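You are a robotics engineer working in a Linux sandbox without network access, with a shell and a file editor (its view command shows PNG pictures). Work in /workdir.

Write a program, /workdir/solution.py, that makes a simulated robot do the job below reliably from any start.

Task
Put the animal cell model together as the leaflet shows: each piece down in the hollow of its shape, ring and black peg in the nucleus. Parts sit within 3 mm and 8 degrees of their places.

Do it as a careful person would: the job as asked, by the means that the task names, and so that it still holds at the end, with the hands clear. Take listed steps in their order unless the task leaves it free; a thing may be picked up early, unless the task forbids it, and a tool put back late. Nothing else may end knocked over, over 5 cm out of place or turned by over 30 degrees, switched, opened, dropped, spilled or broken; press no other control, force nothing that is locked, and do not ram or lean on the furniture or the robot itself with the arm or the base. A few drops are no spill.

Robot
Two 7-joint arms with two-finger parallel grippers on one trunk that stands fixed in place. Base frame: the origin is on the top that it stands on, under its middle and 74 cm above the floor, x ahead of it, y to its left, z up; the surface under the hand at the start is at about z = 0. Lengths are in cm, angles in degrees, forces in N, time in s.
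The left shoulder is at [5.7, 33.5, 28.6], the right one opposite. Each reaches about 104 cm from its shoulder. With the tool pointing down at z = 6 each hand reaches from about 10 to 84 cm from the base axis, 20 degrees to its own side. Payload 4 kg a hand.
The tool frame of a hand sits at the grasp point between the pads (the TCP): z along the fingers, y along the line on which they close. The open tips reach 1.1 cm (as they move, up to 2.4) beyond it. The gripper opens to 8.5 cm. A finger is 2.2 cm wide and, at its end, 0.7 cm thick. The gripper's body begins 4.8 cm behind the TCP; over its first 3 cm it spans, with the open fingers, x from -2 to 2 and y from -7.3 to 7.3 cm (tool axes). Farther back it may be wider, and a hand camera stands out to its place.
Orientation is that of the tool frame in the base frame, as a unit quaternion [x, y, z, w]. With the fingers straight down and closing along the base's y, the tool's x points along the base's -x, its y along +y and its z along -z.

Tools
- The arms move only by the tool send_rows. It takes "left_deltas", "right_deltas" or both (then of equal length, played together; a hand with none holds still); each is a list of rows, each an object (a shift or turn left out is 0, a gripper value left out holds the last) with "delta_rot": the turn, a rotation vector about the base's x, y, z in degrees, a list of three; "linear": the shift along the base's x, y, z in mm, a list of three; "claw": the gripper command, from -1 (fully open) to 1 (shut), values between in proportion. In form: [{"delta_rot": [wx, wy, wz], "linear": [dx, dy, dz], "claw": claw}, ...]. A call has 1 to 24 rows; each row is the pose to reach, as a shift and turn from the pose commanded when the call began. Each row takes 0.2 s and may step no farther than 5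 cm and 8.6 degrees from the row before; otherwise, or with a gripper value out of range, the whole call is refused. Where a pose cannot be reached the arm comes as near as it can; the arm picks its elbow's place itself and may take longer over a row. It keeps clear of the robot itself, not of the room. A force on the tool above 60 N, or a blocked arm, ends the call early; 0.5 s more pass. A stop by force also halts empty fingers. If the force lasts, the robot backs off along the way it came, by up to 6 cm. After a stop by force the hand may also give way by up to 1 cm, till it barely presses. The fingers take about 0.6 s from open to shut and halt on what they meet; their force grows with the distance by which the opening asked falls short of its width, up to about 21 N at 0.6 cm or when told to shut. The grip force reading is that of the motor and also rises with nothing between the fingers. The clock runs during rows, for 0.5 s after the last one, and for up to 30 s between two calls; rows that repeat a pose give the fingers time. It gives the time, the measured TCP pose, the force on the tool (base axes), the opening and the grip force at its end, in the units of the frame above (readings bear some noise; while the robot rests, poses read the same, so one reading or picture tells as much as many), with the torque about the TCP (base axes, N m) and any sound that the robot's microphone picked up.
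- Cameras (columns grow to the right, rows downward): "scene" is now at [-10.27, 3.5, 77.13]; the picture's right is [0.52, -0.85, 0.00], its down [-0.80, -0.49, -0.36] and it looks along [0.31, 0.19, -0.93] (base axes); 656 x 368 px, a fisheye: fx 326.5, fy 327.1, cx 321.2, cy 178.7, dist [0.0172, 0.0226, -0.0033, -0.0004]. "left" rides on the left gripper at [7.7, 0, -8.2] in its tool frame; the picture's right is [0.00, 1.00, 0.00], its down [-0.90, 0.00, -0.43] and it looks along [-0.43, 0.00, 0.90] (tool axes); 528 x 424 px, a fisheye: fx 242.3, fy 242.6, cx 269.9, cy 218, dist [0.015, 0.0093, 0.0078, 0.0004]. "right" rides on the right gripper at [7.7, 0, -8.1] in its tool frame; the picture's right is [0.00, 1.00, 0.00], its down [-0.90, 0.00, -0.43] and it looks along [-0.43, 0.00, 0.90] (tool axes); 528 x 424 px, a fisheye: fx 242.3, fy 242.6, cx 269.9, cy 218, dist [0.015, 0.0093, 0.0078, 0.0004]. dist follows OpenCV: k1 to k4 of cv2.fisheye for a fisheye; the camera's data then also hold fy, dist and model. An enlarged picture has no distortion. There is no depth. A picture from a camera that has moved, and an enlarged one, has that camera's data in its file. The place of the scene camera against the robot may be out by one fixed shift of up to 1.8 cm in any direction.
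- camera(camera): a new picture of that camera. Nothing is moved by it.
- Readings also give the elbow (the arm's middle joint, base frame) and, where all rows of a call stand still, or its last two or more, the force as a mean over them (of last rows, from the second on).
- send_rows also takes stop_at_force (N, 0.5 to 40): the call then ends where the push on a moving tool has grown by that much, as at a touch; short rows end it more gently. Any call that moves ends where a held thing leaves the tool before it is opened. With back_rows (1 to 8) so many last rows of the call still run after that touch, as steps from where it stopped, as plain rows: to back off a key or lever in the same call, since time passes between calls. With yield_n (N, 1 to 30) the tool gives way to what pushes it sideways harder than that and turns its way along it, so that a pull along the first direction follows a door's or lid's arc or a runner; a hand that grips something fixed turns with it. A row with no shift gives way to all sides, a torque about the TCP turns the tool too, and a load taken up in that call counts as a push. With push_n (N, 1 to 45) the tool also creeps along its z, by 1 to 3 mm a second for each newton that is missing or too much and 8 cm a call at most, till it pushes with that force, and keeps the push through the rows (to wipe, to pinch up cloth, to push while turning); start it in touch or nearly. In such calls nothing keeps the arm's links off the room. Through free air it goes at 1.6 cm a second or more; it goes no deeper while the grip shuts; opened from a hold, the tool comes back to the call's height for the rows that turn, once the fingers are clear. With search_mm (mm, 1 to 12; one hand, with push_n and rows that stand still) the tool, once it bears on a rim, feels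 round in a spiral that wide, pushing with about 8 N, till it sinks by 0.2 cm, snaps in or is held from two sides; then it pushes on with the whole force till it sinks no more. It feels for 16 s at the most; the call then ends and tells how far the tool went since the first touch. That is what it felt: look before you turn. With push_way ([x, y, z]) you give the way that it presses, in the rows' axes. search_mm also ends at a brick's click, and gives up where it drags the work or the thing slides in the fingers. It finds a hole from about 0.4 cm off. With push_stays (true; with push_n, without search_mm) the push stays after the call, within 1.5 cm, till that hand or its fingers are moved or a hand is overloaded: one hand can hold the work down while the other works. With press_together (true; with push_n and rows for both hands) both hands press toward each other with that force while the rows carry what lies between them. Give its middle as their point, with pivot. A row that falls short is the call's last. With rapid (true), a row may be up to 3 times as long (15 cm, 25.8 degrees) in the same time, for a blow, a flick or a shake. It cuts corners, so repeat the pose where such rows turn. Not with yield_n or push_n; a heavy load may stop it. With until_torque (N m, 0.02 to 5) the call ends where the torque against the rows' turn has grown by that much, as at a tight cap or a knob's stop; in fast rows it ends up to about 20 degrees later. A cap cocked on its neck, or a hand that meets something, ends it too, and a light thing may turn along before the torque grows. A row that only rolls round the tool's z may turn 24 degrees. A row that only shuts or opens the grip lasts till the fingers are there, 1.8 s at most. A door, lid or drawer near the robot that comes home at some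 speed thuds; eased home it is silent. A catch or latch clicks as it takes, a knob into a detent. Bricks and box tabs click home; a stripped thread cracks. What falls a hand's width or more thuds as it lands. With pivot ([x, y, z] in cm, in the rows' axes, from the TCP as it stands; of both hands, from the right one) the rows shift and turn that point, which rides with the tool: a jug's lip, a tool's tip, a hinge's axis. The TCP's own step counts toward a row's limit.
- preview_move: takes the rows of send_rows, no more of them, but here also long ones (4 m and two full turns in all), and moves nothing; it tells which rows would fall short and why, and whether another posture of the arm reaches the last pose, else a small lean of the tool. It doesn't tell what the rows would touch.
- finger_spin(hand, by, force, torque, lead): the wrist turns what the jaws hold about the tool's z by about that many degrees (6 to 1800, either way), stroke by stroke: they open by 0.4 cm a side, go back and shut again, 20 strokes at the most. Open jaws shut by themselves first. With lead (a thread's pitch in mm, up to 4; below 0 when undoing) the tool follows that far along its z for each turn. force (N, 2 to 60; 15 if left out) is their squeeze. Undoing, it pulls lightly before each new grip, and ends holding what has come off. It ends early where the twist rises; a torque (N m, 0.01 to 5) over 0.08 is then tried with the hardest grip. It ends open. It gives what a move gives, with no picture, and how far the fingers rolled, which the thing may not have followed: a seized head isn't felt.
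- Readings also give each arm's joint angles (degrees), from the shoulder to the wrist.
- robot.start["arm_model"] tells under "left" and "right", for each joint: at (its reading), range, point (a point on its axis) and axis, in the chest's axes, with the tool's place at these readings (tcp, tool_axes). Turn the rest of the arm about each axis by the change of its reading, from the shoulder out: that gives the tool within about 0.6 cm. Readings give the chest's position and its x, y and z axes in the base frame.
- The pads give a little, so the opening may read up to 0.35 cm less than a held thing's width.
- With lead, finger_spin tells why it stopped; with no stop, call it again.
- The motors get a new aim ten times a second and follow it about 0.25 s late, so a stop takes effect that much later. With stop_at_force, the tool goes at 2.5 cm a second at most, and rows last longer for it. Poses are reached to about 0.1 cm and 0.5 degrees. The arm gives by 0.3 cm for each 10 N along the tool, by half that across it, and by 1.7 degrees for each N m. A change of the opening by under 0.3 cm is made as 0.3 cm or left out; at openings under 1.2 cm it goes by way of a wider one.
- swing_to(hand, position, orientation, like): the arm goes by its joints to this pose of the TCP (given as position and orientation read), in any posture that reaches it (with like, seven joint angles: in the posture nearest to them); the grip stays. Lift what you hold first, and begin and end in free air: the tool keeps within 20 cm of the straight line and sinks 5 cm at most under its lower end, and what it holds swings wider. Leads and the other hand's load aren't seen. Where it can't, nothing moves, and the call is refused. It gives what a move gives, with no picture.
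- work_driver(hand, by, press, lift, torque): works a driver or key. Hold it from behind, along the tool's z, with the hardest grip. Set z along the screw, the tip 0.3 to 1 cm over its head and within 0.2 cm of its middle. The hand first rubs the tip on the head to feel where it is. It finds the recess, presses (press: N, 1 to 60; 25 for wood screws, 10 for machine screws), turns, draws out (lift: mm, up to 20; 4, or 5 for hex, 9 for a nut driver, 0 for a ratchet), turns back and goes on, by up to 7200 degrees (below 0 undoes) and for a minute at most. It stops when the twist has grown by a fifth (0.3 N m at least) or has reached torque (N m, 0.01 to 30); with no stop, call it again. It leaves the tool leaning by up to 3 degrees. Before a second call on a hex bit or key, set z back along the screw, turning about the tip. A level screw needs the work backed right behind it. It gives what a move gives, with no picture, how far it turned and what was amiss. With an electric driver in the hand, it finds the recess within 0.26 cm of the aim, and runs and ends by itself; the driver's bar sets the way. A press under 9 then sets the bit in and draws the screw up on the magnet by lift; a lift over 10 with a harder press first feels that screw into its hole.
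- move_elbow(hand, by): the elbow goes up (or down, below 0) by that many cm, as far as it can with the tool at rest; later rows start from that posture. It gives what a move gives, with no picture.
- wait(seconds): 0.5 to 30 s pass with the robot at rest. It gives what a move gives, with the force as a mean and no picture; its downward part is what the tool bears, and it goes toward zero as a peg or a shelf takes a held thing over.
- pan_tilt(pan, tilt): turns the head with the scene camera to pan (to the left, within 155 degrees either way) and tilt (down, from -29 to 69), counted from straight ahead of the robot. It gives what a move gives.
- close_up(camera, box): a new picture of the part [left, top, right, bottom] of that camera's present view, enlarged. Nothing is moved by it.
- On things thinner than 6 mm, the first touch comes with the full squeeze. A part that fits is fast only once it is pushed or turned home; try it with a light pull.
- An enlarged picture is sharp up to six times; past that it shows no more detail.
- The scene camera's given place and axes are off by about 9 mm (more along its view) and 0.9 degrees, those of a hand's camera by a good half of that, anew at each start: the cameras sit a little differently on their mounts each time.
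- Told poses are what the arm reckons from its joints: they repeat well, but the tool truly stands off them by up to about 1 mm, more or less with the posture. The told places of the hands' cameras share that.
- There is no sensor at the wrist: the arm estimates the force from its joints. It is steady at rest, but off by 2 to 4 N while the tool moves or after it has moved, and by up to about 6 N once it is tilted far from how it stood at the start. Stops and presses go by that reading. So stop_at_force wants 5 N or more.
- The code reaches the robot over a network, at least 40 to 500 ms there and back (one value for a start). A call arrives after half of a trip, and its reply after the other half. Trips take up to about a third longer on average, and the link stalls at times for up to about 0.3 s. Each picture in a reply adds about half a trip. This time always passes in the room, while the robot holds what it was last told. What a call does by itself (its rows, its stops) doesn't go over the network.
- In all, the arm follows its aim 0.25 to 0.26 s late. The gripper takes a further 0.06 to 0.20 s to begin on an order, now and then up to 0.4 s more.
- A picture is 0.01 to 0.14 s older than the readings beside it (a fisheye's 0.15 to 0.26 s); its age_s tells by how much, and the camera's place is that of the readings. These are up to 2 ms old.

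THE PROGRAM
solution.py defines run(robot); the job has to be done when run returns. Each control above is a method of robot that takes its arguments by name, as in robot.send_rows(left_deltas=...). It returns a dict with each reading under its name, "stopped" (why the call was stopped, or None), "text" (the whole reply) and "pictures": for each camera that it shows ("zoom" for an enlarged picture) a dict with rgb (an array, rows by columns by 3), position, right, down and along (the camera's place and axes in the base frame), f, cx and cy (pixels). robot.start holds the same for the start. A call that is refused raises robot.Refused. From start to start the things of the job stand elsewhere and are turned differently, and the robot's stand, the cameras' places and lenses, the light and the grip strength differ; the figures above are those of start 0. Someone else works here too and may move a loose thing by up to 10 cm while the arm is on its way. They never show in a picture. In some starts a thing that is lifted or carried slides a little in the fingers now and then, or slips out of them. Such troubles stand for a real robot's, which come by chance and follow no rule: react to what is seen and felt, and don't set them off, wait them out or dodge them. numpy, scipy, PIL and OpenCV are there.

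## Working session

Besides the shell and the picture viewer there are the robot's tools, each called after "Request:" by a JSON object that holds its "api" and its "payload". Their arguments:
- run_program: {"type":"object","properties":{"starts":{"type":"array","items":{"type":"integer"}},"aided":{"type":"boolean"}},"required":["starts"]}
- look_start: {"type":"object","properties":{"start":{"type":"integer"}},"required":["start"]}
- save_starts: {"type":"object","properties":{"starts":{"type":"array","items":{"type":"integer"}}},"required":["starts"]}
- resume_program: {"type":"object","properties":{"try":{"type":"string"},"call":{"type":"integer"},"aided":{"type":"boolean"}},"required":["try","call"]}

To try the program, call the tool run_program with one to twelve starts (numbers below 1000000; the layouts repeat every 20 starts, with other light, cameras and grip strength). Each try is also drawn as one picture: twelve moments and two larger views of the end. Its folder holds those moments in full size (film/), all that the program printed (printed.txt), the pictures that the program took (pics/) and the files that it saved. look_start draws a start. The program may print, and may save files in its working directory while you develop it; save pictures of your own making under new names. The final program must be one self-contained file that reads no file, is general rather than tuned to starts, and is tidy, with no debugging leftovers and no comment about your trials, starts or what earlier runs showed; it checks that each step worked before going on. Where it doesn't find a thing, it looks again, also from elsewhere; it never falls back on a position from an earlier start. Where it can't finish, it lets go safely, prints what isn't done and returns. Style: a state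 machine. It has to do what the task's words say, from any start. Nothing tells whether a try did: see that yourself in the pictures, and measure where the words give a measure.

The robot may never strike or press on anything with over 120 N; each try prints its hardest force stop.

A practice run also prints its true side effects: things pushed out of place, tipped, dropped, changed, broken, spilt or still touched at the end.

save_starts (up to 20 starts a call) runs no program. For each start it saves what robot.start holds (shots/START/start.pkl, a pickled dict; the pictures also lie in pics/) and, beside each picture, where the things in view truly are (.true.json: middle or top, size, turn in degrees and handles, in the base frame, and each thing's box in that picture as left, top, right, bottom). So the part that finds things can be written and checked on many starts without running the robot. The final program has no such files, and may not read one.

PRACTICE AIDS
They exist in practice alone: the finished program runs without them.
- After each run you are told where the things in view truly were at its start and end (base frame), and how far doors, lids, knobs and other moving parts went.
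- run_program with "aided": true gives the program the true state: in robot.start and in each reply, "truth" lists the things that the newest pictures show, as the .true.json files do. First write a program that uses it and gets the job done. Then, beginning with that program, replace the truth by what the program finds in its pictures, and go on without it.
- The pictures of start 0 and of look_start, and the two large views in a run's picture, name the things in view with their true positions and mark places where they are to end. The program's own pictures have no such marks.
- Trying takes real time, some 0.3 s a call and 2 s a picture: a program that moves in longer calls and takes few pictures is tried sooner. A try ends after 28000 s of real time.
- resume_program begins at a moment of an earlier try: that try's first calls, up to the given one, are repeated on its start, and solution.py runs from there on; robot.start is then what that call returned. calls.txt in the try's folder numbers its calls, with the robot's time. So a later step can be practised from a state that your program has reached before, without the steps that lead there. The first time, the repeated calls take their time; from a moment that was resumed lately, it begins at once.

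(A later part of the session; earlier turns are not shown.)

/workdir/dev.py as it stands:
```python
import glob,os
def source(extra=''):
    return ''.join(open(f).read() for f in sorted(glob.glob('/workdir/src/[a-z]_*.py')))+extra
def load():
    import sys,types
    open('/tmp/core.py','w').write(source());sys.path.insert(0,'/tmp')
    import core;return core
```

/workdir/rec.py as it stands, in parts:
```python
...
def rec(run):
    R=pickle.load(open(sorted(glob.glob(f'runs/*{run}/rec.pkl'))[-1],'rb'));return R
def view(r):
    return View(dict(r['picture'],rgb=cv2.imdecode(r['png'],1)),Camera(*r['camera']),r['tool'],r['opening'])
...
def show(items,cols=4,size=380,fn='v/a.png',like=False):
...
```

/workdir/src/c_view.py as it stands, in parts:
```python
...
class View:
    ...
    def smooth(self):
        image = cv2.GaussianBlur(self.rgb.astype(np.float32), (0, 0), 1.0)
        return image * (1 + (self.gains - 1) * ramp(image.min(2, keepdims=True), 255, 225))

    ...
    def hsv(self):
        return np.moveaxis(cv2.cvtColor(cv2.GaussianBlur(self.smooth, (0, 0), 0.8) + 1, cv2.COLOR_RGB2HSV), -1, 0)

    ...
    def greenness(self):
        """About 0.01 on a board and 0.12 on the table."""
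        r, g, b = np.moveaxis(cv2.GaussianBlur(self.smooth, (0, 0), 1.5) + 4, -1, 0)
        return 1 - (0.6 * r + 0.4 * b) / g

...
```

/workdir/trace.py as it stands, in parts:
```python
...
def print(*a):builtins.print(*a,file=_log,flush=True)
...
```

```bash
cd /workdir && cat src/i_job.py
```

```text
# ---------------------------------------------------------------------------------------------
# The job
# ---------------------------------------------------------------------------------------------

class State(Enum):
    START = auto()
    FIND_BODY = auto()
    CALIBRATE = auto()
    SURVEY = auto()
    CHOOSE = auto()
    SEEK = auto()
    INSPECT = auto()
    PLAN = auto()
    GRASP = auto()
    CARRY = auto()
    ALIGN = auto()
    INSERT = auto()
    CHECK = auto()
    SET_DOWN = auto()
    PUT_BACK = auto()
    DROPPED = auto()
    REVIEW = auto()
    PARK = auto()
    DONE = auto()


class Job:
    """The state machine. Each state has a method of its name, which returns the next state."""
    TRIES_PER_PIECE, SEARCHES, REVIEWS, MOST_STEPS = 14, 4, 3, 1500

    def __init__(self, robot):
        link = Link(robot)
        self.arm, self.idle = Arm(link, "right"), Arm(link, "left")
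        self.scene = Scene([self.arm.shoulder, self.idle.shoulder])
        self.calibrated = set()
        self.overviews = []
        self.tries, self.searches = Counter(), Counter()
        self.body_searches = self.reviews = 0
        self.kind = self.point = self.pose = self.move = self.in_hand = self.grip_width = None
        self.swapped, self.misses = False, 0

    def run(self):
        state = State.START
        for _ in range(self.MOST_STEPS):
            state = getattr(self, state.name.lower())()
            if state is State.DONE:
                return
        self.park()

    # Finding the way about

    def start(self):
        self.idle.go_home(self.scene)
        self.arm.go_home(self.scene)
        return State.FIND_BODY

    def find_body(self):
        self.body_searches += 1
        if self.body_searches > 5 or not self.locate_body() or not self.locate_leaflet():
            return State.PARK
        return State.CALIBRATE

    def calibrate(self):
        arm, scene, sightings = self.arm, self.scene, []
        side = np.sign(arm.twist(arm.tool))
        for along, distance, slant, twist in ((0, 36, (-14, 8), 110), (9, 20, (0, 0), 30), (-9, 20, (0, 0), 30),
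                                              (0, 22, (-12, -8), -70)):
            view = arm.look(scene, apply(scene.body, (along, 0, Body.TOP)), distance, distance / 2, slant, twist=side * twist)
            if view:
                pose, share, _ = refine_body([view], scene.body, (), (1.2, 0.8, 0.5, 0.3, 0.15, 0.1), range(6))
                sightings += [(view, pose)] * (share > 0.5)
        if len(sightings) < 3:
            return State.FIND_BODY
        camera, body, error = calibrate(sightings)
        if error > 0.035:
            return State.FIND_BODY
        arm.camera, scene.body = camera, body
        if not self.calibrated:
            scene.leaflet = search_leaflet([view.through(camera) for view in self.overviews])[0]
        self.calibrated.add(arm)
        self.take_in(sightings[0][0].through(camera))
        return State.SURVEY

    def survey(self):
        self.sweep((12, 0))
        if self.idle in self.calibrated:
            return State.CHOOSE
        self.swap()
        return State.CALIBRATE

    # Choosing the next piece and finding out how it lies

    def choose(self):
        scene = self.scene
        kinds = [kind for kind in LEAFLET_ORDER if scene.vacant(kind) and not (kind.host and scene.vacant(kind.host))
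                 and self.tries[kind] < self.TRIES_PER_PIECE * kind.count]
        if not kinds:
            return State.REVIEW
        self.kind = kind = kinds[0]
        least = 0.45 if self.searches[kind] < self.SEARCHES - 1 else 0.15
        known = sorted((sighting for sighting in scene.sightings if sighting.kind is kind and sighting.weight > least),
                       key=lambda sighting: -sighting.weight)[:len(scene.vacant(kind))]
        if not known:
            return State.SEEK
        sighting = min(known, key=lambda s: np.linalg.norm(s.point - self.arm.tool[:3, 3]) + 40 * (s.weight < 0.7))
        scene.sightings.remove(sighting)
        return self.turn_to(sighting.point)

    def seek(self):
        """Looks for a missing piece: round the body, then all over the table from ever new sides."""
        scene, count = self.scene, self.searches[self.kind]
        self.searches[self.kind] += 1
        if count >= self.SEARCHES:
            self.tries[self.kind] = self.TRIES_PER_PIECE * self.kind.count
        elif count == 0:
            for along in (-14, 14):
                self.look_round(scene.body[:3, 3] + (along, 0, 2))
        else:
            for _ in range(2):
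                self.sweep(((-12, 0), (0, 18), (0, -18))[count % 3], (0, 21, 41, 56))
                self.swap()
        return State.CHOOSE

    def inspect(self):
        scene, kind = self.scene, self.kind
        self.tries[kind] += 1
        if self.tries[kind] > self.TRIES_PER_PIECE * kind.count:
            return State.CHOOSE
        self.arm.raise_elbow()
        blobs = []
        for _ in range(2):
            blobs.append(self.sight(blobs))
            if blobs[-1] is None:
                return self.lost()
        self.point, apart = meeting_point(blobs)
        if apart > 0.8 or not -0.5 < self.point[2] < 9:
            self.point = blobs[-1].view.on_level(blobs[-1].middle, 2.0)
            return self.lost()
        if BODY.plate.distance(apply(inverse(scene.body), self.point)) < 2:
            scene.track_body([blob.view for blob in blobs])
        fit = fit_piece(blobs, scene.solids())
        lying = lean_of(fit.pose) > 45
        if fit.quality < 0.6 or lying and not kind.reversible:
            ends = [sign * 42 * unit(fit.pose[:2, 2]) for sign in (1, -1)] if lying else [(0, 0)]
            for slant in ends:
                blobs += filter(None, [self.sight(blobs, slant)])
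            fit = fit_piece(blobs, scene.solids())
        if fit.quality < 0.4:
            return State.CHOOSE
        self.pose = levelled(kind, fit.pose)
        scene.forget(kind, self.pose)
        for slot in scene.vacant(kind):
            if scene.is_in(slot, self.pose):
                scene.seat(slot, self.pose)
                return State.CHOOSE
        scene.map_ground([blob.view for blob in blobs], (kind.solid, self.pose))
        return State.PLAN

    def plan(self):
        scene, kind, pose = self.scene, self.kind, self.pose
        move = plan_for_slot(scene, self.arm, kind, pose)
        if not self.swapped and (move is None or move.cost > 9):
            rival = plan_for_slot(scene, self.idle, kind, pose, preview=False)
            if rival and (move is None or rival.cost + 4 < move.cost):
                return self.hand_over()
        taker = min((self.arm, self.idle), key=lambda arm: self.slot_discomfort(arm) + (arm is self.idle))
        self.move = move or plan_for_spot(scene, self.arm, taker, kind, pose)
        if self.move:
            return State.GRASP
        if not self.swapped:
            return self.hand_over()
        self.tries[kind] += 3
        scene.remember(kind, self.point, 0.5)
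        return State.CHOOSE

    # Moving a piece

    def grasp(self):
        arm, scene, kind, move = self.arm, self.scene, self.kind, self.move
        if not arm.go(scene, above_pick(scene, kind.solid, move.pose, move.hold), opening=move.opening):
            return State.INSPECT
        view = arm.picture(move.pose[:3, 3], kind.solid.radius + 2)
        fit = refine_piece([view], kind, move.pose, scene.solids(), leeway=(1, 1, 0.01, 0.1, 0.1, 10 if kind.symmetry else 0.1))
        shift, angle = separation(fit.pose, move.pose)
        if fit.quality < 0.35 or shift > 0.45 or angle > 7:
            return State.INSPECT
        move.pose = fit.pose
        pick = move.pose @ move.hold.tool
        arm.play([shifted(pick, way_out(pick) * ((arm.tool - pick)[:3, 3] @ way_out(pick)))])
        arm.feel(pick, 0.5)
        short = apply(inverse(pick), arm.tool[:3, 3])
        if np.linalg.norm(short) < 0.3:
            arm.grip(0)
            self.grip_width = arm.opening
            if abs(self.grip_width - move.hold.width + 0.1) < 0.45:
                self.in_hand = shifted(inverse(move.hold.tool), -short * (1, 0, 1))
                self.misses = 0
                arm.back_out(above_pick(scene, kind.solid, move.pose, move.hold)[2, 3] - arm.tool[2, 3])
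                return State.CARRY if self.holding() else State.DROPPED
            arm.grip(move.opening)
        arm.back_out(4)
        return State.INSPECT

    def carry(self):
        move = self.move
        if not self.bring(above_goal(self.scene, self.kind.solid, move.goal)):
            return State.PUT_BACK if self.holding() else State.DROPPED
        return State.ALIGN if move.goal.slot else State.SET_DOWN

    def align(self):
        """Brings the piece just over its hollow, measuring both in the same pictures."""
        arm, slot = self.arm, self.move.goal.slot
        for height in (0.5, 0.35):
            if not self.holding():
                return State.DROPPED
            body = self.scene.body
            view = arm.picture(self.held[:3, 3] - (0, 0, 1), max(6.5, self.kind.solid.radius + 1.5))
            self.measure_held(view)
            found = self.scene.track_body([view], [(self.kind.solid, self.held)])
            if not found:
                arm.back_out(4)
                found = self.locate_body(opening=None)
            self.move.goal.pose = self.scene.body @ inverse(body) @ self.move.goal.pose
            self.misses += not found
            if not found or separation(self.scene.body, body)[0] > 1 or self.held[2, 3] > 15:
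                self.misses += 1
                return State.CARRY if found and self.misses < 4 else State.PUT_BACK
            over = self.tool_at_goal(slot.sunk + height)
            arm.play([shifted(over, (0, 0, max(arm.tool[2, 3] - over[2, 3], 0)))])
            if not arm.feel(over, 0.5):
                arm.back_out(0.6)
        return State.INSERT

    def insert(self):
        arm, slot = self.arm, self.move.goal.slot
        goal = self.tool_at_goal(0)
        arm.feel(goal, 0.25)
        if self.misses and arm.tool[2, 3] - goal[2, 3] > slot.sunk - 0.45:
            arm.feel_round(0.4)
        if not self.holding():
            return State.DROPPED
        if arm.tool[2, 3] - goal[2, 3] > slot.sunk - 0.45:
            self.misses += 1
            arm.back_out(1.5 if self.misses < 3 else 3)
            return State.ALIGN if self.misses < 3 else State.PUT_BACK
        self.let_go(self.move.release)
        return State.CHECK

    def check(self):
        slot, scene = self.move.goal.slot, self.scene
        self.point = (scene.body @ slot.pose)[:3, 3]
        view = self.arm.picture(self.point, max(6.5, self.kind.solid.radius + 1.5))
        scene.track_body([view], [(self.kind.solid, scene.body @ slot.pose)])
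        return State.CHOOSE if self.confirm(slot, view) else State.INSPECT

    def set_down(self):
        """Sets the piece on its free spot, to be taken up afresh."""
        self.measure_held(self.arm.picture(self.held[:3, 3], self.kind.solid.radius + 2))
        goal = self.tool_at_goal(-0.25)
        self.arm.play([shifted(goal, (0, 0, self.arm.tool[2, 3] - goal[2, 3]))])
        if self.arm.feel(shifted(goal, (0, 0, 1.0)), 0.5):
            self.arm.feel(goal, 0.2, force=6)
        if not self.holding():
            return State.DROPPED
        point = self.held[:3, 3]
        self.let_go(self.move.release)
        return self.turn_to(point)

    def put_back(self):
        """Returns the piece to where it was taken, or failing that lowers it where it is."""
        move = self.move
        move.goal, move.release = Goal(move.pose), move.opening
        if not self.bring(above_goal(self.scene, self.kind.solid, move.goal)):
            if not self.holding():
                return State.DROPPED
            move.goal = Goal(shifted(self.held, (0, 0, -self.kind.solid.lowest(self.held))))
        return State.SET_DOWN

    def dropped(self):
        print(f"The {self.kind.name} slipped from the fingers.")
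        self.point = np.r_[self.held[:2, 3], 2.0]
        self.let_go(min(self.grip_width + 0.6, Gripper.FULL))
        return self.lost()

    # Finishing

    def review(self):
        """Looks the whole model over, and takes up again whatever is not in its place."""
        scene, wrong = self.scene, []
        self.reviews += 1
        if self.reviews > self.REVIEWS or not self.locate_body():
            return State.PARK
        for along in (-6.5, 6.5):
            view = self.arm.look(scene, apply(scene.body, (along, 0, 4)), 26, 11.5)
            if view:
                scene.track_body([view])
            wrong += [slot for slot in list(scene.seated) if slot.pose[0, 3] * along > 0 and not self.confirm(slot, view)]
        for slot in wrong:
            del scene.seated[slot]
            scene.remember(slot.kind, (scene.body @ slot.pose)[:3, 3], 1.0)
        if len(scene.seated) == len(SLOTS):
            return State.PARK
        self.tries, self.searches = Counter({kind: count // 2 for kind, count in self.tries.items()}), Counter()
        return State.CHOOSE

    def park(self):
        if self.holding():
            self.put_back()
            self.set_down()
        self.arm.go_home(self.scene)
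        missing = [slot.kind.name for slot in SLOTS if slot not in self.scene.seated]
        print(f"Not in place: {', '.join(missing)}." if missing else "The cell model is complete.")
        return State.DONE

    # Looking

    def locate_body(self, opening=Gripper.FULL):
        """Finds the body from high above, from one place after another."""
        for x, y in ((32, 5), (30, -12), (30, 22), (42, 5), (22, 5)):
            view = self.arm.look(self.scene, np.array([x, y, 2.0]), 46, 24, (8, 0), opening=opening)
            if view:
                body = refine_body([view], search_body(view), (), (0.8, 0.5, 0.3, 0.2))[0]
                solids = [(slot.kind.solid, body @ pose) for slot, pose in self.scene.seated.items()]
                _, share, count = refine_body([view], body, solids, (0.4, 0.3, 0.2, 0.15), range(6))
                if share > 0.45 and count > 60:
                    self.scene.body = refine_body([view], body, solids, (0.4, 0.3, 0.2))[0]
                    self.overviews = [view]
                    return True
        print("The cell body was not found.")
        return False

    def locate_leaflet(self):
        """Finds the leaflet in the overview, or else in views of the far side of the table."""
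        camera = Camera(self.arm.camera.correction, self.arm.camera.gains * colour_gains(self.overviews, self.scene.body))
        for y in (5, -15, 25, None):
            leaflet, share = search_leaflet([view.through(camera) for view in self.overviews])
            if share > 0.4:
                self.scene.leaflet = leaflet
                return True
            if y is not None:
                self.overviews += filter(None, [self.arm.look(self.scene, np.array([52.0, y, 6]), 46, 26, (-22, 0))])
        print("The leaflet was not found.")
        return False

    def take_in(self, view):
        if view:
            self.scene.notice(view)
            self.scene.map_ground([view])

    def sweep(self, slant, rows=(21, 41)):
        """Looks over the arm's own side of the table."""
        for aside in rows:
            middle = np.array([33, self.scene.body[1, 3] + np.sign(self.arm.shoulder[1]) * aside, 1])
            view = self.arm.look(self.scene, middle, 38, 22, slant)
            if view:
                self.take_in(view)
                for along in (-11, 11):
                    self.take_in(self.arm.picture(middle + (along, 0, 0), 14))

    def look_round(self, point):
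        view = self.arm.look(self.scene, point, 33, 16)
        self.take_in(view)
        return view

    def sight(self, earlier, slant=(0, 0)):
        """The piece's blob in a view from near, from another side than the earlier blobs."""
        half = max(7, self.kind.solid.radius + 2.7)
        view = self.arm.look(self.scene, self.point, 21, half, slant, [blob.view for blob in earlier])
        for _ in range(2):
            blobs = [blob for blob in self.scene.blobs(view, [self.kind]) if blob.misses(self.point) < 5] if view else []
            blob = max(blobs, key=lambda blob: blob.weight - 0.12 * blob.misses(self.point), default=None)
            if blob is None:
                return None
            centred = blob.misses(self.point) < 2
            if not earlier:
                self.point = view.on_level(blob.middle, self.point[2])
            if blob.whole and centred:
                break
            view = self.arm.picture(view.on_level(blob.middle, self.point[2]), half)
        return blob

    def lost(self):
        """Looks round the place where the piece was last thought to be."""
        self.scene.sightings = [s for s in self.scene.sightings
                                if s.kind is not self.kind or np.linalg.norm(s.point[:2] - self.point[:2]) > 12]
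        self.look_round(self.point)
        return State.CHOOSE

    def confirm(self, slot, view):
        """Whether a piece sits in its slot, by this view or else by two more from near."""
        scene, kind = self.scene, slot.kind
        spin = 10 if kind.symmetry else 0.1
        if view:
            fit = refine_piece([view], kind, scene.body @ slot.pose, scene.solids(slot), (0.3, 0.2, 0.12, 0.08, 0.06),
                               leeway=(1, 1, 0.01, 0.1, 0.1, spin))
            if fit.quality > 0.5 and scene.is_in(slot, fit.pose):
                scene.seat(slot, fit.pose)
                return True
        views = []
        for _ in range(2):
            views += filter(None, [self.arm.look(scene, (scene.body @ slot.pose)[:3, 3], 19, 7, unlike=views)])
        if len(views) == 2 and scene.track_body(views):
            fit = refine_piece(views, kind, scene.body @ slot.pose, scene.solids(slot), leeway=(1, 1, 1, 5, 5, spin))
            if fit.quality > 0.4 and scene.is_in(slot, fit.pose):
                scene.seat(slot, fit.pose)
                return True
        return False

    # Choosing and changing hands

    def slot_discomfort(self, arm):
        return min(arm.discomfort((self.scene.body @ slot.pose)[:3, 3]) for slot in self.scene.vacant(self.kind))

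    def turn_to(self, point):
        """Takes up the piece at this point with the arm that suits it best."""
        self.point, self.swapped = point, False
        active, idle = (arm.discomfort(point) + self.slot_discomfort(arm) for arm in (self.arm, self.idle))
        if idle + 2 < active:
            self.swap()
        return State.INSPECT

    def swap(self):
        self.arm.go_home(self.scene)
        self.arm, self.idle = self.idle, self.arm

    def hand_over(self):
        self.swap()
        self.swapped = True
        return State.INSPECT

    # The piece in the hand

    @property
    def held(self):
        return self.arm.tool @ self.in_hand

    def holding(self):
        return self.in_hand is not None and self.arm.opening > max(self.grip_width - 0.5, 0.6)

    def measure_held(self, view):
        fit = refine_piece([view], self.kind, self.held, self.scene.solids(), axes=self.arm.tool[:3, :3],
                           leeway=(0.1, 0.1, 0.1, 1, 4, 1.5))
        if fit.quality > 0.35:
            self.in_hand = inverse(self.arm.tool) @ fit.pose

    def tool_at_goal(self, height):
        """The tool's pose with the piece this high over its goal."""
        goal, offset = self.move.goal, np.array([0, 0, height], float)
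        if goal.slot and goal.slot.kind.host:
            host = Slot(goal.slot.kind.host, 0)
            offset += 0.7 * self.scene.body[:3, :3] @ (self.scene.seated[host] - host.pose)[:3, 3]
        return shifted(goal.pose, offset) @ inverse(self.in_hand)

    def bring(self, pose):
        """Carries the piece to a pose. Tells whether it is there, still in the hand."""
        load = apply(self.in_hand, self.kind.solid.surface[::3])
        return self.arm.go(self.scene, pose @ inverse(self.in_hand), load, CARRY_PACE) and self.holding()

    def let_go(self, opening):
        self.arm.grip(opening)
        self.in_hand = None
        self.arm.back_out(4)


def run(robot):
    Job(robot).run()
```

```bash
cd /workdir && cat trace.py mk.py ed.py lg.py rec.py && ls runs | tail -20 && cat tab.txt | head -60
```

```text
# ======== development tracing ========
import pickle,time,traceback,builtins
_log=open('log.txt','w');_REC=[];_J=[None];_notes=[]
def print(*a):builtins.print(*a,file=_log,flush=True)
_KN={'model nucleus':NUCLEUS,'chromatin ring':RING,'model nucleolus':PEG,'rough reticulum':ROUGH,'smooth reticulum':SMOOTH,'golgi body':GOLGI,'model centrosome':CENTROSOME,'model mitochondrion':MITOCHONDRION,'model lysosome':LYSOSOME,'model vacuole':VACUOLE,'model peroxisome':PEROXISOME}
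def _r(a,n=2):return np.round(np.array(a,float),n).tolist()
def _truth(link):
    t=link.readings.get('truth') or []
    if isinstance(t,dict): t=[x for v in t.values() for x in (v if isinstance(v,list) else [])]
    return t
def _wrap(obj,name,after):
    f=getattr(obj,name) if not isinstance(obj,dict) else obj[name]
    def g(*a,**k):
        r=f(*a,**k);after(r,*a,**k);return r
    if isinstance(obj,dict):obj[name]=g
    else:setattr(obj,name,g)
def _call(r,link,name,**k):
    if r and r.get('stopped'):print('    !',name,r['stopped'][:110])
    if r and name=='preview_move' and 'short' in r['text']:print('    ! preview',r['text'][:200])
    if r and name=='send_rows' and 'search_mm' in k:print('    ! search',r['text'][-300:].replace('\n',' '))
    if r and 'sound' in r['text']:print('    ! sound',[l for l in r['text'].split('\n') if 'sound' in l])
_wrap(Link,'call',_call)
def _pic(v,arm,point,half):
    if v is None:return
    j=_J[0];v.number=len(_REC);sc=j.scene
    _REC.append(dict(picture={k:x for k,x in v.picture.items() if k!='rgb'},png=cv2.imencode('.png',v.rgb)[1],tool=v.tool,opening=v.opening,side=arm.side,camera=(arm.camera.correction,arm.camera.gains),state=j.state,kind=j.kind and j.kind.name,point=point,body=sc.body,leaflet=sc.leaflet,seated={(s.kind.name,s.index):p for s,p in sc.seated.items()},in_hand=j.in_hand,truth=_truth(arm.link),clock=arm.link.readings['clock']))
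_wrap(Arm,'picture',_pic)
_wrap(Arm,'look',lambda v,arm,sc,p,*a,**k:v or print('    ! no view',arm.side,_r(p,0)))
_wrap(Arm,'go',lambda r,arm,*a,**k:r or print('    ! go failed',arm.side,_r(arm.tool[:3,3],1),_r(a[1][:3,3],1),arm.reading('joint angles')))
_wrap(Arm,'go_home',lambda r,arm,*a,**k:r or print('    ! home failed',arm.side))
_wrap(globals(),'fit_piece',lambda f,b,*a:print('    fit',[x.view.number for x in b],f'q{f.quality:.2f}',_r(f.pose[:3,3]),f'lean {lean_of(f.pose):.0f}'))
_wrap(globals(),'calibrate',lambda r,s:print('    cal',len(s),_r(difference(r[0].correction,np.eye(4))*([1]*3+[57.3]*3)),_r(r[1][:3,3]),f'{yaw_of(r[1]):.1f} e{r[2]:.3f}',_r(r[0].gains)))
_wrap(globals(),'search_leaflet',lambda r,v:print('    leaflet',_r(r[0][:2,3],1),f'{r[1]:.2f}'))
_wrap(globals(),'refine_body',lambda r,v,p,*a,**k:print('    body',[getattr(x,'number','') for x in v],_r(r[0][:3,3]-p[:3,3]),f'{wrapped(yaw_of(r[0])-yaw_of(p)):.1f} s{r[1]:.2f} n{r[2]}'))
def _rp(f,views,kind,pose,*a,**k):
    if 'leeway' in k and k['leeway'][0]!=3:
        d=difference(f.pose,pose);ax=k.get('axes',np.eye(3));print('    refit',[v.number for v in views],kind.name[:6],f'q{f.quality:.2f} n{f.count}',_r(d[:3]@ax),_r(np.degrees(d[3:]@ax),1))
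_wrap(globals(),'refine_piece',_rp)
def _feel(r,arm,goal,*a,**k):print('    feel',r,_r(arm.tool[:3,3]-goal[:3,3]),'F',arm.reading('force'),'w',arm.opening)
_wrap(Arm,'feel',_feel)
_wrap(Arm,'grip',lambda r,arm,o:print('    grip',round(o,2),'->',arm.opening,arm.reading('grip_force')))
def _state(name):
    f=getattr(Job,name)
    def g(j):
        _J[0]=j;j.state=name;t=time.process_time();r=f(j);m=j.move
        more=''
        if name=='plan' and r is State.GRASP:
            tl=lambda T:round(np.degrees(np.arcsin(T[2,0])))
            more=f"{'slot' if m.goal.slot else 'SPOT'} {_r(m.goal.pose[:2,3],0)} tilt {tl(m.pose@m.hold.tool)}/{tl(m.goal.pose@m.hold.tool)} w{m.hold.width:.2f} +{m.opening-m.hold.width:.1f}/{m.release-m.hold.width:.1f} c{m.cost:.1f}"
        if name=='choose' and r is State.INSPECT:more=str(_r(j.point,0))
        print(f"{j.arm.link.readings['clock']:.0f} {j.arm.side[0]} {j.kind.name[:6] if j.kind else ''} {name}->{r.name} cpu{time.process_time()-t:.1f}",more)
        usual={'start':'FIND_BODY','find_body':'CALIBRATE','calibrate':'SURVEY','survey':'CHOOSE CALIBRATE','choose':'INSPECT REVIEW','inspect':'PLAN','plan':'GRASP','grasp':'CARRY','carry':'ALIGN','align':'INSERT','insert':'CHECK','check':'CHOOSE','review':'PARK','park':'DONE'}
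        if r.name not in usual.get(name,''):_notes.append(f"{j.kind.name[:4] if j.kind else ''}:{name[:5]}>{r.name[:5]}")
        if j.arm.link.readings['clock']>LIMIT:raise TimeoutError
        return r
    setattr(Job,name,g)
for _s in State:
    if _s is not State.DONE:_state(_s.name.lower())
LIMIT=1100
def run(robot):
    t0=time.time();j=Job(robot)
    try:j.run()
    except Exception:
        print(traceback.format_exc());builtins.print(traceback.format_exc()[-400:])
    pickle.dump(_REC,open('rec.pkl','wb'))
    builtins.print(len(j.scene.seated),'seated; clock',round(j.arm.link.readings['clock']),'real',round(time.time()-t0),' '.join(_notes)[:500])
import dev,sys
open('/workdir/solution.py','w').write(dev.source('' if 'final' in sys.argv else open('/workdir/trace.py').read()))
def sub(fn,a,b,n=1):
    fn='/workdir/src/'+fn;s=open(fn).read();assert a in s,(fn,a);open(fn,'w').write(s.replace(a,b,n))
def between(fn,a,b,new):
    fn='/workdir/src/'+fn;s=open(fn).read();i=s.index(a);j=s.index(b,i) if b else len(s);open(fn,'w').write(s[:i]+new+s[j:])
import sys,re
# usage: lg.py run pattern [maxblocks]   prints state blocks whose header matches
blocks=[];cur=[]
import glob
for l in open(glob.glob(f'/workdir/runs/*{sys.argv[1]}/log.txt')[-1] if not sys.argv[1].startswith('runs') else sys.argv[1]):
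    cur.append(l.rstrip()[:190])
    if re.match(r'\d+ [lr] ',l):blocks.append(cur);cur=[]
if cur:blocks.append(cur)
n=0
for b in blocks:
    if re.search(sys.argv[2],b[-1]):
        print('\n'.join(b));n+=1
        if len(sys.argv)>3 and n>=int(sys.argv[3]):break
from data import *
import glob
def rec(run):
    R=pickle.load(open(sorted(glob.glob(f'runs/*{run}/rec.pkl'))[-1],'rb'));return R
def view(r):
    return View(dict(r['picture'],rgb=cv2.imdecode(r['png'],1)),Camera(*r['camera']),r['tool'],r['opening'])
KN={k.name:k for k in LEAFLET_ORDER}
def scene(r):
    sc=Scene([(6,33,28.6),(6,-33,28.6)]);sc.body,sc.leaflet=r['body'],r['leaflet'];sc.seated={Slot(KN[n],i):p for (n,i),p in r['seated'].items()};return sc
def show(items,cols=4,size=380,fn='v/a.png',like=False):
    ims=[];lab=[]
    for run,ns in items:
        R=rec(run)
        for n in ns:
            v=view(R[n]);ims.append(v.rgb);lab.append(f"{run[-4:]} {n} {R[n]['state']}")
            if like:ims.append((v.likeness(KN[R[n]['kind']])*255).astype(np.uint8));lab.append('')
    mont(ims,cols,fn,(size,size),lab)
002_start1
003_start0
004_start1
005_start1
006_start5
007_start13
007_start16
008_start15
008_start20
008_start26
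008_start29
008_start38
008_start51
009_start2
009_start3
009_start4
== start 0 16
  cell model body      [25.6, 6.4, 1.7]     [30.0, 21.6, 3.3]  yaw  -168 tilt   0 z [0.0, 3.3] 
  chromatin ring       [19.7, 27.1, 1.4]    [4.0, 4.0, 1.9]    yaw   145 tilt  14 z [-0.2, 3.0] 
  golgi body           [43.9, -29.5, 1.9]   [5.8, 3.3, 2.6]    yaw  -120 tilt   0 z [0.6, 3.2] 
  model centrosome     [41.7, -38.5, 1.3]   [3.0, 2.6, 2.6]    yaw    41 tilt  90 z [0.0, 2.6] 
  model lysosome       [30.5, -23.5, 1.9]   [2.1, 2.1, 2.6]    yaw   -90 tilt   0 z [0.6, 3.2] 
  model lysosome       [41.6, 38.6, 1.9]    [2.1, 2.1, 2.6]    yaw   100 tilt   0 z [0.6, 3.2] 
  model mitochondrion  [22.2, -21.4, 1.9]   [4.5, 2.1, 2.6]    yaw   -16 tilt   0 z [0.6, 3.2] 
  model mitochondrion  [26.1, 31.3, 1.9]    [4.5, 2.1, 2.6]    yaw   -89 tilt   0 z [0.6, 3.2] 
  model mitochondrion  [46.2, -15.6, 1.9]   [4.5, 2.1, 2.6]    yaw   -78 tilt   0 z [0.6, 3.2] 
  model nucleolus      [48.3, 31.9, 2.2]    [1.6, 1.6, 3.2]    yaw     0 tilt   0 z [0.6, 3.8] 
  model nucleus        [29.7, 44.6, 1.8]    [5.6, 5.6, 2.4]    yaw   115 tilt   0 z [0.6, 3.0] 
  model peroxisome     [50.8, -30.5, 1.3]   [2.5, 2.2, 2.6]    yaw     9 tilt   0 z [0.0, 2.6] 
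  model vacuole        [20.2, 49.7, 1.6]    [3.8, 2.5, 2.6]    yaw   118 tilt  16 z [-0.2, 3.4] 
  parts board          [35.0, -23.5, 0.3]   [24.0, 29.0, 0.6]  yaw   -90 tilt   0 z [0.0, 0.6] 
  rough reticulum      [41.4, 46.4, 1.9]    [11.4, 4.6, 2.6]   yaw   -28 tilt   0 z [0.6, 3.2] 
  smooth reticulum     [35.2, -27.6, 1.9]   [5.1, 3.9, 2.6]    yaw    87 tilt   0 z [0.6, 3.2] 
== start 1 16
  cell model body      [28.7, 7.5, 1.7]     [30.0, 21.6, 3.3]  yaw    27 tilt   0 z [0.0, 3.3] 
  chromatin ring       [23.1, 32.7, 1.6]    [4.0, 4.0, 1.9]    yaw    46 tilt   0 z [0.6, 2.5] 
  golgi body           [43.4, -33.4, 1.9]   [5.8, 3.3, 2.6]    yaw  -123 tilt   0 z [0.6, 3.2] 
  leaflet              [62.5, 7.0, 13.3]    [42.0, 19.3, 26.5] yaw   -90 tilt   0 z [0.0, 26.5] 
  model centrosome     [22.1, -31.0, 1.9]   [3.0, 2.6, 2.6]    yaw  -114 tilt   0 z [0.6, 3.2] 
  model lysosome       [23.0, 43.8, 1.9]    [2.1, 2.1, 2.6]    yaw   123 tilt   0 z [0.6, 3.2] 
  model lysosome       [50.6, -33.5, 1.3]   [2.1, 2.1, 2.6]    yaw   -44 tilt   0 z [0.0, 2.6] 
  model mitochondrion  [18.2, -13.8, 1.1]   [4.5, 2.1, 2.6]    yaw   -71 tilt  90 z [0.0, 2.1] 
  model mitochondrion  [43.2, 38.6, 1.9]    [4.5, 2.1, 2.6]    yaw   155 tilt   0 z [0.6, 3.2] 
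  model mitochondrion  [45.2, -23.5, 1.9]   [4.5, 2.1, 2.6]    yaw   -33 tilt   0 z [0.6, 3.2] 
  model nucleolus      [29.8, 33.3, 2.2]    [1.6, 1.6, 3.2]    yaw   -71 tilt   0 z [0.6, 3.8] 
  model nucleus        [36.0, 45.9, 1.8]    [5.6, 5.6, 2.4]    yaw     4 tilt   0 z [0.6, 3.0] 
  model peroxisome     [31.0, -33.1, 1.9]   [2.5, 2.2, 2.6]    yaw  -178 tilt   0 z [0.6, 3.2] 
  model vacuole        [21.9, 49.4, 1.9]    [3.8, 2.5, 2.6]    yaw   154 tilt   0 z [0.6, 3.2] 
  rough reticulum      [47.8, 49.2, 1.9]    [11.4, 4.6, 2.6]   yaw   -33 tilt   0 z [0.6, 3.2] 
  smooth reticulum     [33.9, -25.7, 1.9]   [5.1, 3.9, 2.6]    yaw   132 tilt   0 z [0.6, 3.2] 
== start 2 16
  cell model body      [35.0, 7.0, 1.7]     [30.0, 21.6, 3.3]  yaw   -90 tilt   0 z [0.0, 3.3] 
  chromatin ring       [36.9, 31.4, 1.6]    [4.0, 4.0, 1.9]    yaw  -155 tilt   0 z [0.6, 2.5] 
  golgi body           [45.4, -33.2, 1.9]   [5.8, 3.3, 2.6]    yaw    51 tilt   0 z [0.6, 3.2] 
  model centrosome     [21.2, -13.6, 1.9]   [3.0, 2.6, 2.6]    yaw    65 tilt   0 z [0.6, 3.2] 
  model lysosome       [28.7, 37.4, 1.9]    [2.1, 2.1, 2.6]    yaw    39 tilt   0 z [0.6, 3.2] 
  model lysosome       [30.7, -23.0, 1.9]   [2.1, 2.1, 2.6]    yaw   -90 tilt   0 z [0.6, 3.2] 
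  model mitochondrion  [19.1, 44.3, 1.3]    [4.5, 2.1, 2.6]    yaw    95 tilt   0 z [0.0, 2.6] 
  model mitochondrion  [20.0, -32.0, 1.7]   [4.5, 2.1, 2.6]    yaw     7 tilt  12 z [0.0, 3.5] 
  model mitochondrion  [34.5, -13.0, 1.9]   [4.5, 2.1, 2.6]    yaw    77 tilt   0 z [0.6, 3.2] 
  model nucleolus      [35.4, 38.0, 2.2]    [1.6, 1.6, 3.2]    yaw    55 tilt   0 z [0.6, 3.8] 
  model nucleus        [34.3, 44.5, 1.8]    [5.6, 5.6, 2.4]    yaw   175 tilt   0 z [0.6, 3.0] 
  model peroxisome     [31.8, -33.2, 1.9]   [2.5, 2.2, 2.6]    yaw  -126 tilt   0 z [0.6, 3.2] 
  model vacuole        [19.8, 25.1, 1.3]    [3.8, 2.5, 2.6]    yaw   168 tilt   0 z [0.0, 2.6] 
  parts board          [35.2, -23.0, 0.3]   [24.0, 29.0, 0.6]  yaw   -90 tilt   0 z [0.0, 0.6] 
  rough reticulum      [44.9, 37.5, 1.9]    [11.4, 4.6, 2.6]   yaw   -83 tilt   0 z [0.6, 3.2] 
  smooth reticulum     [48.4, -13.5, 1.9]   [5.1, 3.9, 2.6]    yaw   -12 tilt   0 z [0.6, 3.2] 
== start 3 16
  cell model body      [29.0, 8.4, 1.7]     [30.0, 21.6, 3.3]  yaw    21 tilt   0 z [0.0, 3.3] 
  chromatin ring       [35.8, 43.0, 1.6]    [4.0, 4.0, 1.9]    yaw  -106 tilt   0 z [0.6, 2.5] 
  golgi body           [44.7, -34.3, 1.9]   [5.8, 3.3, 2.6]    yaw    58 tilt   0 z [0.6, 3.2] 
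  model centrosome     [28.5, -13.1, 1.9]   [3.0, 2.6, 2.6]    yaw  -150 tilt   0 z [0.6, 3.2] 
  model lysosome       [22.2, 31.5, 1.9]    [2.1, 2.1, 2.6]    yaw  -113 tilt   0 z [0.6, 3.2] 
  model lysosome       [30.6, -20.6, 1.9]   [2.1, 2.1, 2.6]    yaw   -96 tilt   0 z [0.6, 3.2] 
  model mitochondrion  [23.1, -26.9, 1.9]   [4.5, 2.1, 2.6]    yaw  -151 tilt   0 z [0.6, 3.2] 
  model mitochondrion  [29.1, 50.6, 1.7]    [4.5, 2.1, 2.6]    yaw    98 tilt  11 z [0.0, 3.4] 
```

```bash
cd /workdir && grep -n "peg" runs/009_start3/log.txt | head -40; python3 lg.py 009_start3 'peg.*inspect' 2
```

```text
526:Not in place: black peg.
```

```bash
cd /workdir && grep -n "black" runs/009_start3/log.txt | head -20; python3 lg.py 009_start3 'black.*inspect' 3; cat data.py
```

```text
67:126 l black  choose->INSPECT cpu0.0 [36.0, 43.0, 2.0]
68:133 l black  inspect->CHOOSE cpu0.4 
69:133 l black  choose->INSPECT cpu0.0 [37.0, 51.0, 2.0]
70:140 l black  inspect->CHOOSE cpu0.4 
71:140 l black  choose->INSPECT cpu0.0 [37.0, 51.0, 2.0]
72:148 l black  inspect->CHOOSE cpu0.4 
73:148 l black  choose->INSPECT cpu0.0 [37.0, 51.0, 2.0]
74:155 l black  inspect->CHOOSE cpu0.4 
75:155 l black  choose->INSPECT cpu0.0 [37.0, 51.0, 2.0]
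76:162 l black  inspect->CHOOSE cpu0.4 
77:162 l black  choose->INSPECT cpu0.0 [37.0, 51.0, 2.0]
78:169 l black  inspect->CHOOSE cpu0.4 
79:169 l black  choose->INSPECT cpu0.0 [37.0, 51.0, 2.0]
80:178 l black  inspect->CHOOSE cpu0.4 
81:178 l black  choose->INSPECT cpu0.0 [37.0, 51.0, 2.0]
82:185 l black  inspect->CHOOSE cpu0.4 
83:185 l black  choose->INSPECT cpu0.0 [37.0, 51.0, 2.0]
84:192 l black  inspect->CHOOSE cpu0.4 
85:192 l black  choose->INSPECT cpu0.0 [37.0, 51.0, 2.0]
86:199 l black  inspect->CHOOSE cpu0.4 
133 l black  inspect->CHOOSE cpu0.4
140 l black  inspect->CHOOSE cpu0.4
148 l black  inspect->CHOOSE cpu0.4
import dev;dev.load();from core import *
import pickle,glob,time;from mont import *
RUNS={int(f.split('start')[1].split('/')[0]):f for f in sorted(glob.glob('runs/00[678]*/data.pkl'))}
def load(s):
    D=pickle.load(open(RUNS[s],'rb'))
    D['corr']={k:(Camera(*c) if isinstance(c,tuple) else Camera(c),B) for k,(c,B) in D['corr'].items()}
    D['V']={k:View(p,D['corr'][p['side']][0],p['tool'],p['opening']) for k,p in D['views'].items()}
    return D
KINDS={'model nucleus':NUCLEUS,'chromatin ring':RING,'model nucleolus':PEG,'rough reticulum':ROUGH,'smooth reticulum':SMOOTH,'golgi body':GOLGI,'model centrosome':CENTROSOME,'model mitochondrion':MITOCHONDRION,'model lysosome':LYSOSOME,'model vacuole':VACUOLE,'model peroxisome':PEROXISOME}
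def true_pose(t):
    k=KINDS[t['name']];o=k.solid.outline.points
    if k is SMOOTH:
        q=o@turn(Z_AXIS,20)[:2,:2].T;c=(q.max(0)+q.min(0))/2
        return flat_pose(*t['centre'],t['yaw'])@flat_pose(-c[0],-c[1],0,20)
    return flat_pose(*t['centre'],t['yaw'])@make_pose(position=np.r_[-(o.max(0)+o.min(0))/2,0])
def pairs(D):
    for k,p in D['views'].items():
        if 'target' in p and k.endswith('_0'):
            yield k[:-2],p['target'],[D['V'][j] for j in D['V'] if j.startswith(k[:-1])],p['side']
```

```bash
cd /workdir && cat > t1.py <<'E'
from rec import *
R=rec('009_start3')
ns=[i for i,r in enumerate(R) if r['kind']=='black peg'][:12]
print(ns,[ (R[i]['state'],round(R[i]['clock'])) for i in ns])
show([('009_start3',ns[:6])],4,380,like=True)
E
python3 t1.py
```

```text
[33, 34, 35, 36, 37, 38, 39, 40, 41, 42, 43, 44] [('inspect', 131), ('inspect', 133), ('inspect', 136), ('inspect', 138), ('inspect', 140), ('inspect', 143), ('inspect', 145), ('inspect', 148), ('inspect', 150), ('inspect', 152), ('inspect', 155), ('inspect', 157)]
```

View /workdir/v/a.png

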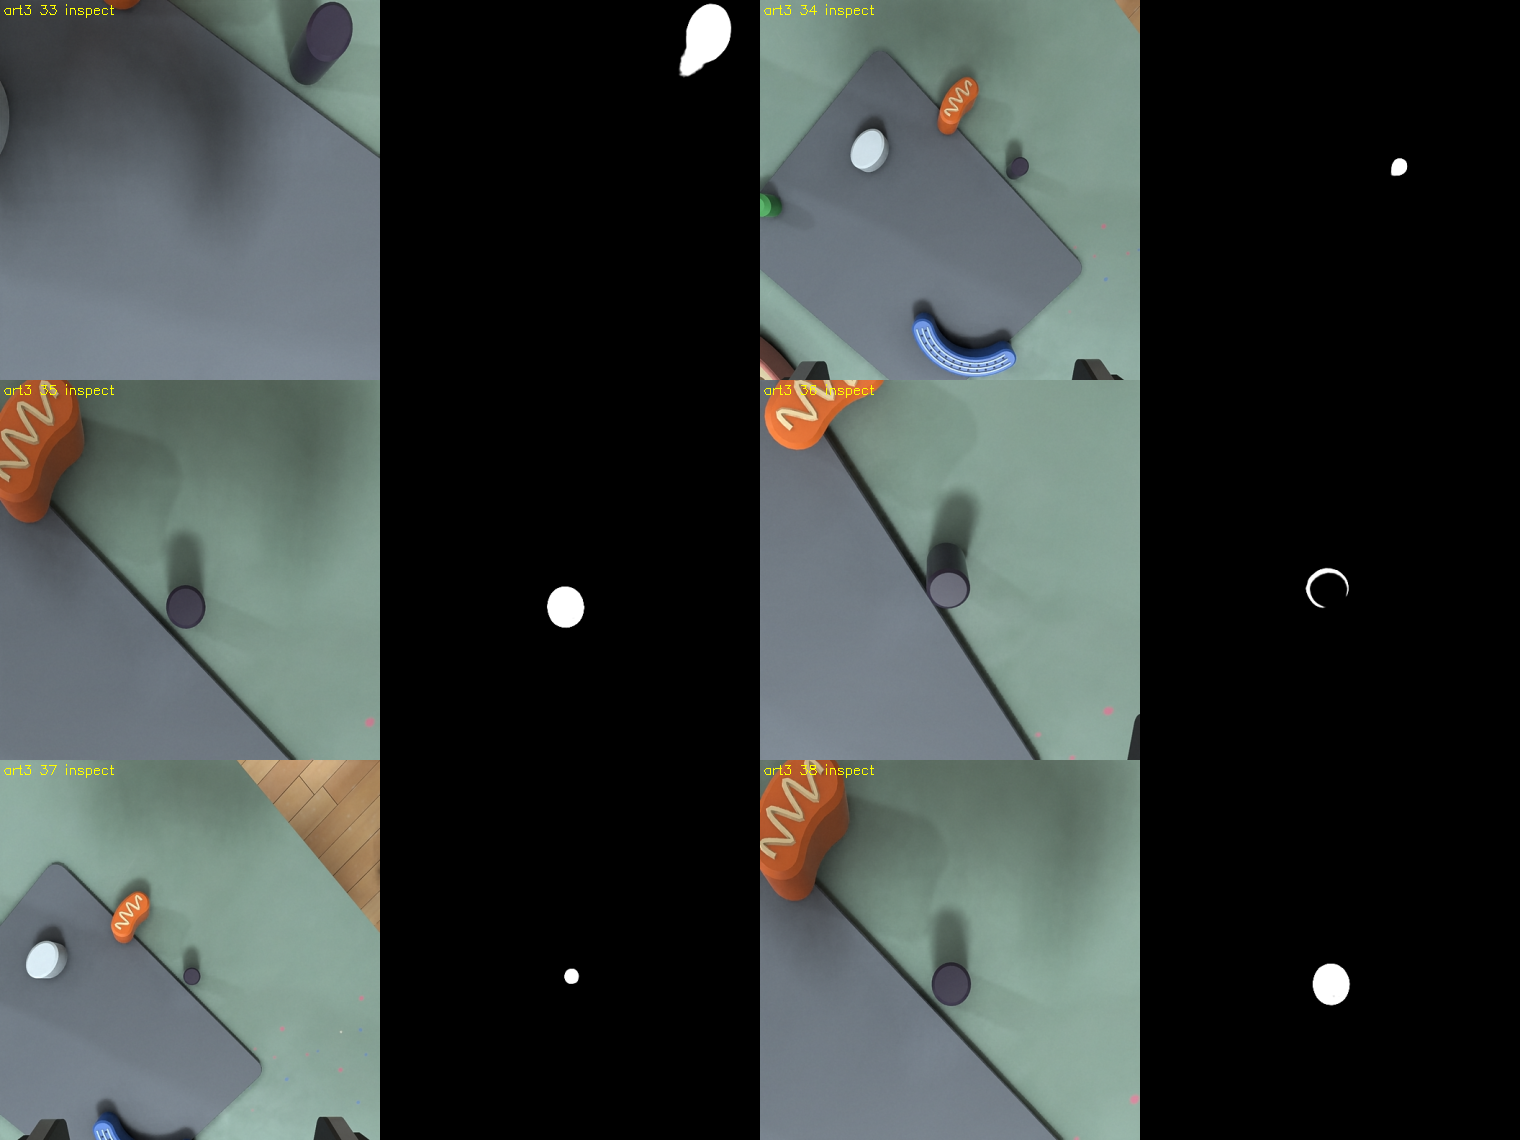

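```bash
cd /workdir && cat > t1.py <<'E'
from rec import *
R=rec('009_start3')
v=view(R[36]);print(v.size,v.gains)
s=v.size[0]/380
for nm,(x,y) in dict(top=(188,210),wall=(186,180),wall2=(186,170),wall3=(175,185),shadow=(192,150),shadow2=(190,160),board=(100,250),table=(300,250),edge=(120,130)).items():
    p=int(y*s),int(x*s);print(nm,v.smooth[p].round(),v.hsv[:,p[0],p[1]].round(2),round(float(v.greenness[p]),3),np.median(v.hsv[2]))
E
python3 t1.py; cat t_fit.py; cat t_sv.py
```

```text
[528 528] [1.0712857 1.        0.933304 ]
top [118. 112. 115.] [3.2736e+02 5.0000e-02 1.1906e+02] -0.045 149.55017
wall [40. 40. 41.] [2.1267e+02 2.0000e-02 4.1960e+01] 0.003 149.55017
wall2 [40. 40. 40.] [8.330e+01 1.000e-02 4.117e+01] 0.009 149.55017
wall3 [53. 55. 52.] [1.0019e+02 4.0000e-02 5.5670e+01] 0.03 149.55017
shadow [75. 84. 70.] [98.28  0.16 84.62] 0.119 149.55017
shadow2 [64. 71. 61.] [98.67  0.15 72.11] 0.111 149.55017
board [125. 126. 126.] [1.5248e+02 1.0000e-02 1.2732e+02] 0.007 149.55017
table [149. 163. 142.] [1.0092e+02 1.3000e-01 1.6394e+02] 0.101 149.55017
edge [42. 45. 37.] [83.43  0.18 46.85] 0.106 149.55017
from data import *
import sys
from multiprocessing import Pool
def draw(v,k,T,half=3.6):
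    im=v.rgb.copy();idx,sil=k.solid.edges_from(apply(inverse(T),v.eye))
    for p,q in zip(v.project(apply(T,k.solid.points[idx])),sil): cv2.circle(im,tuple((p*16).astype(int)),14,(0,255,0) if q else (255,255,0),-1,cv2.LINE_AA,4)
    r=int(v.scale(T[:3,3])*max(half,k.solid.radius+.5));u=tuple(v.project(T[:3,3]));return [cv2.getRectSubPix(im,(2*r,2*r),u),cv2.getRectSubPix((v.likeness(k)*255).astype(np.uint8),(2*r,2*r),u)]
def one(s):
    D=load(s);out=[]
    for name,t,vs,side in pairs(D):
        k=KINDS[t['name']];T0=true_pose(t);t0=time.time();bl=[]
        for v in vs[:2]:
            b=[b for b in blobs_in(v,k,np.zeros(v.size[::-1],np.uint8)) if np.linalg.norm(v.on_level(b.middle,t['centre'][2])[:2]-t['centre'][:2])<2]
            bl+=b[:1]
        if len(bl)<2: out.append((k.name,0,True,f'{s} {name} {k.name} NOBLOB',draw(vs[0],k,T0)+draw(vs[1],k,T0)));continue
        f=fit_piece(bl,[(BODY,D['corr'][side][1])]);e=f.pose[:3,3]-T0[:3,3];ang=turn_between(k,f.pose,T0) if not t['tilt'] else lean_of(f.pose)-t['tilt']
        bad=np.linalg.norm(e)>.4 and not t['tilt'] or abs(ang)>3.5 or f.quality<.6
        out.append((k.name,f.quality,bad or t['tilt']>40,f"{s} {name} {k.name[:6]} q{f.quality:.2f} e{e.round(2)} a{ang:.1f} tilt {t['tilt']} t{time.time()-t0:.1f} {[shows_top([v],k,f.pose) for v in vs] if k.marked else ''}",draw(vs[0],k,f.pose)+draw(vs[1],k,f.pose),e if not t['tilt'] else None,ang))
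    return out
if __name__=='__main__':
    R=sum(Pool(2).map(one,list(RUNS)),[]);ims=[];lab=[]
    for r in R:
        if r[2]:print(r[3]);ims+=r[4];lab+=[r[3][:14]]*4
    for k in LEAFLET_ORDER:print(k.name,np.sort([r[1] for r in R if r[0]==k.name]).round(2)[[0,1,4,-1]])
    E=np.array([r[5] for r in R if len(r)>5 and r[5] is not None]);print(np.median(E,0),E.std(0),np.median([abs(r[6]) for r in R if len(r)>5]))
    mont(ims[:72],12,'v/a.png',(160,160),lab)
from data import *
from multiprocessing import Pool
def one(s):
    D=load(s);V=D['V'];out=[]
    sc=Scene([(5.7,33.5,28.6),(5.7,-33.5,28.6)]);sc.body=D['corr']['left'][1]
    t0=time.time();sc.leaflet,q=search_leaflet([V[k] for k in('first','leaflet') if k in V]);t=[t for t in D['truth'] if t['name']=='leaflet']
    q1=search_leaflet([V['first']])
    out.append(f"{s} leaflet {(sc.leaflet[:2,3]-(t[0]['centre'][0]-9.65,t[0]['centre'][1])).round(2) if t else sc.leaflet[:2,3]} {yaw_of(sc.leaflet):.1f} q{q:.2f} | first only {(q1[0]-sc.leaflet)[:2,3].round(2)} q{q1[1]:.2f} t{time.time()-t0:.1f}")
    t0=time.time();n=0
    for k,v in V.items():
        if k.startswith(('survey','tile')):sc.notice(v);sc.map_ground([v]);n+=1
    out.append(f'  per view {(time.time()-t0)/max(n,1):.2f}')
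    T=[t for t in D['truth'] if t['name'] in KINDS];line=[]
    for g in sc.sightings:
        d=min([np.linalg.norm(g.point[:2]-t['centre'][:2]) for t in T if KINDS[t['name']] is g.kind]+[99])
        if d>2:line.append(f'FALSE {g.kind.name[:6]} {g.point[:2].round()} w{g.weight:.2f}')
    for t in T:
        w=sum(g.weight for g in sc.sightings if g.kind is KINDS[t['name']] and np.linalg.norm(g.point[:2]-t['centre'][:2])<2)
        if w<.8:line.append(f"WEAK {t['name']} {t['centre']} {w:.2f}")
    out.append('  '+'; '.join(line))
    g=sc.ground;im=np.dstack([g.tops*60,g.floor*200+g.seen*40,g.seen*60]).astype(np.uint8)
    P,r=sc.free_spots(2.5);im[g.cells(P)]=255
    return '\n'.join(out),im
R=Pool(2).map(one,list(RUNS))
for r in R:print(r[0])
mont([r[1] for r in R],9,'v/a.png',(165,320),list(RUNS))
```

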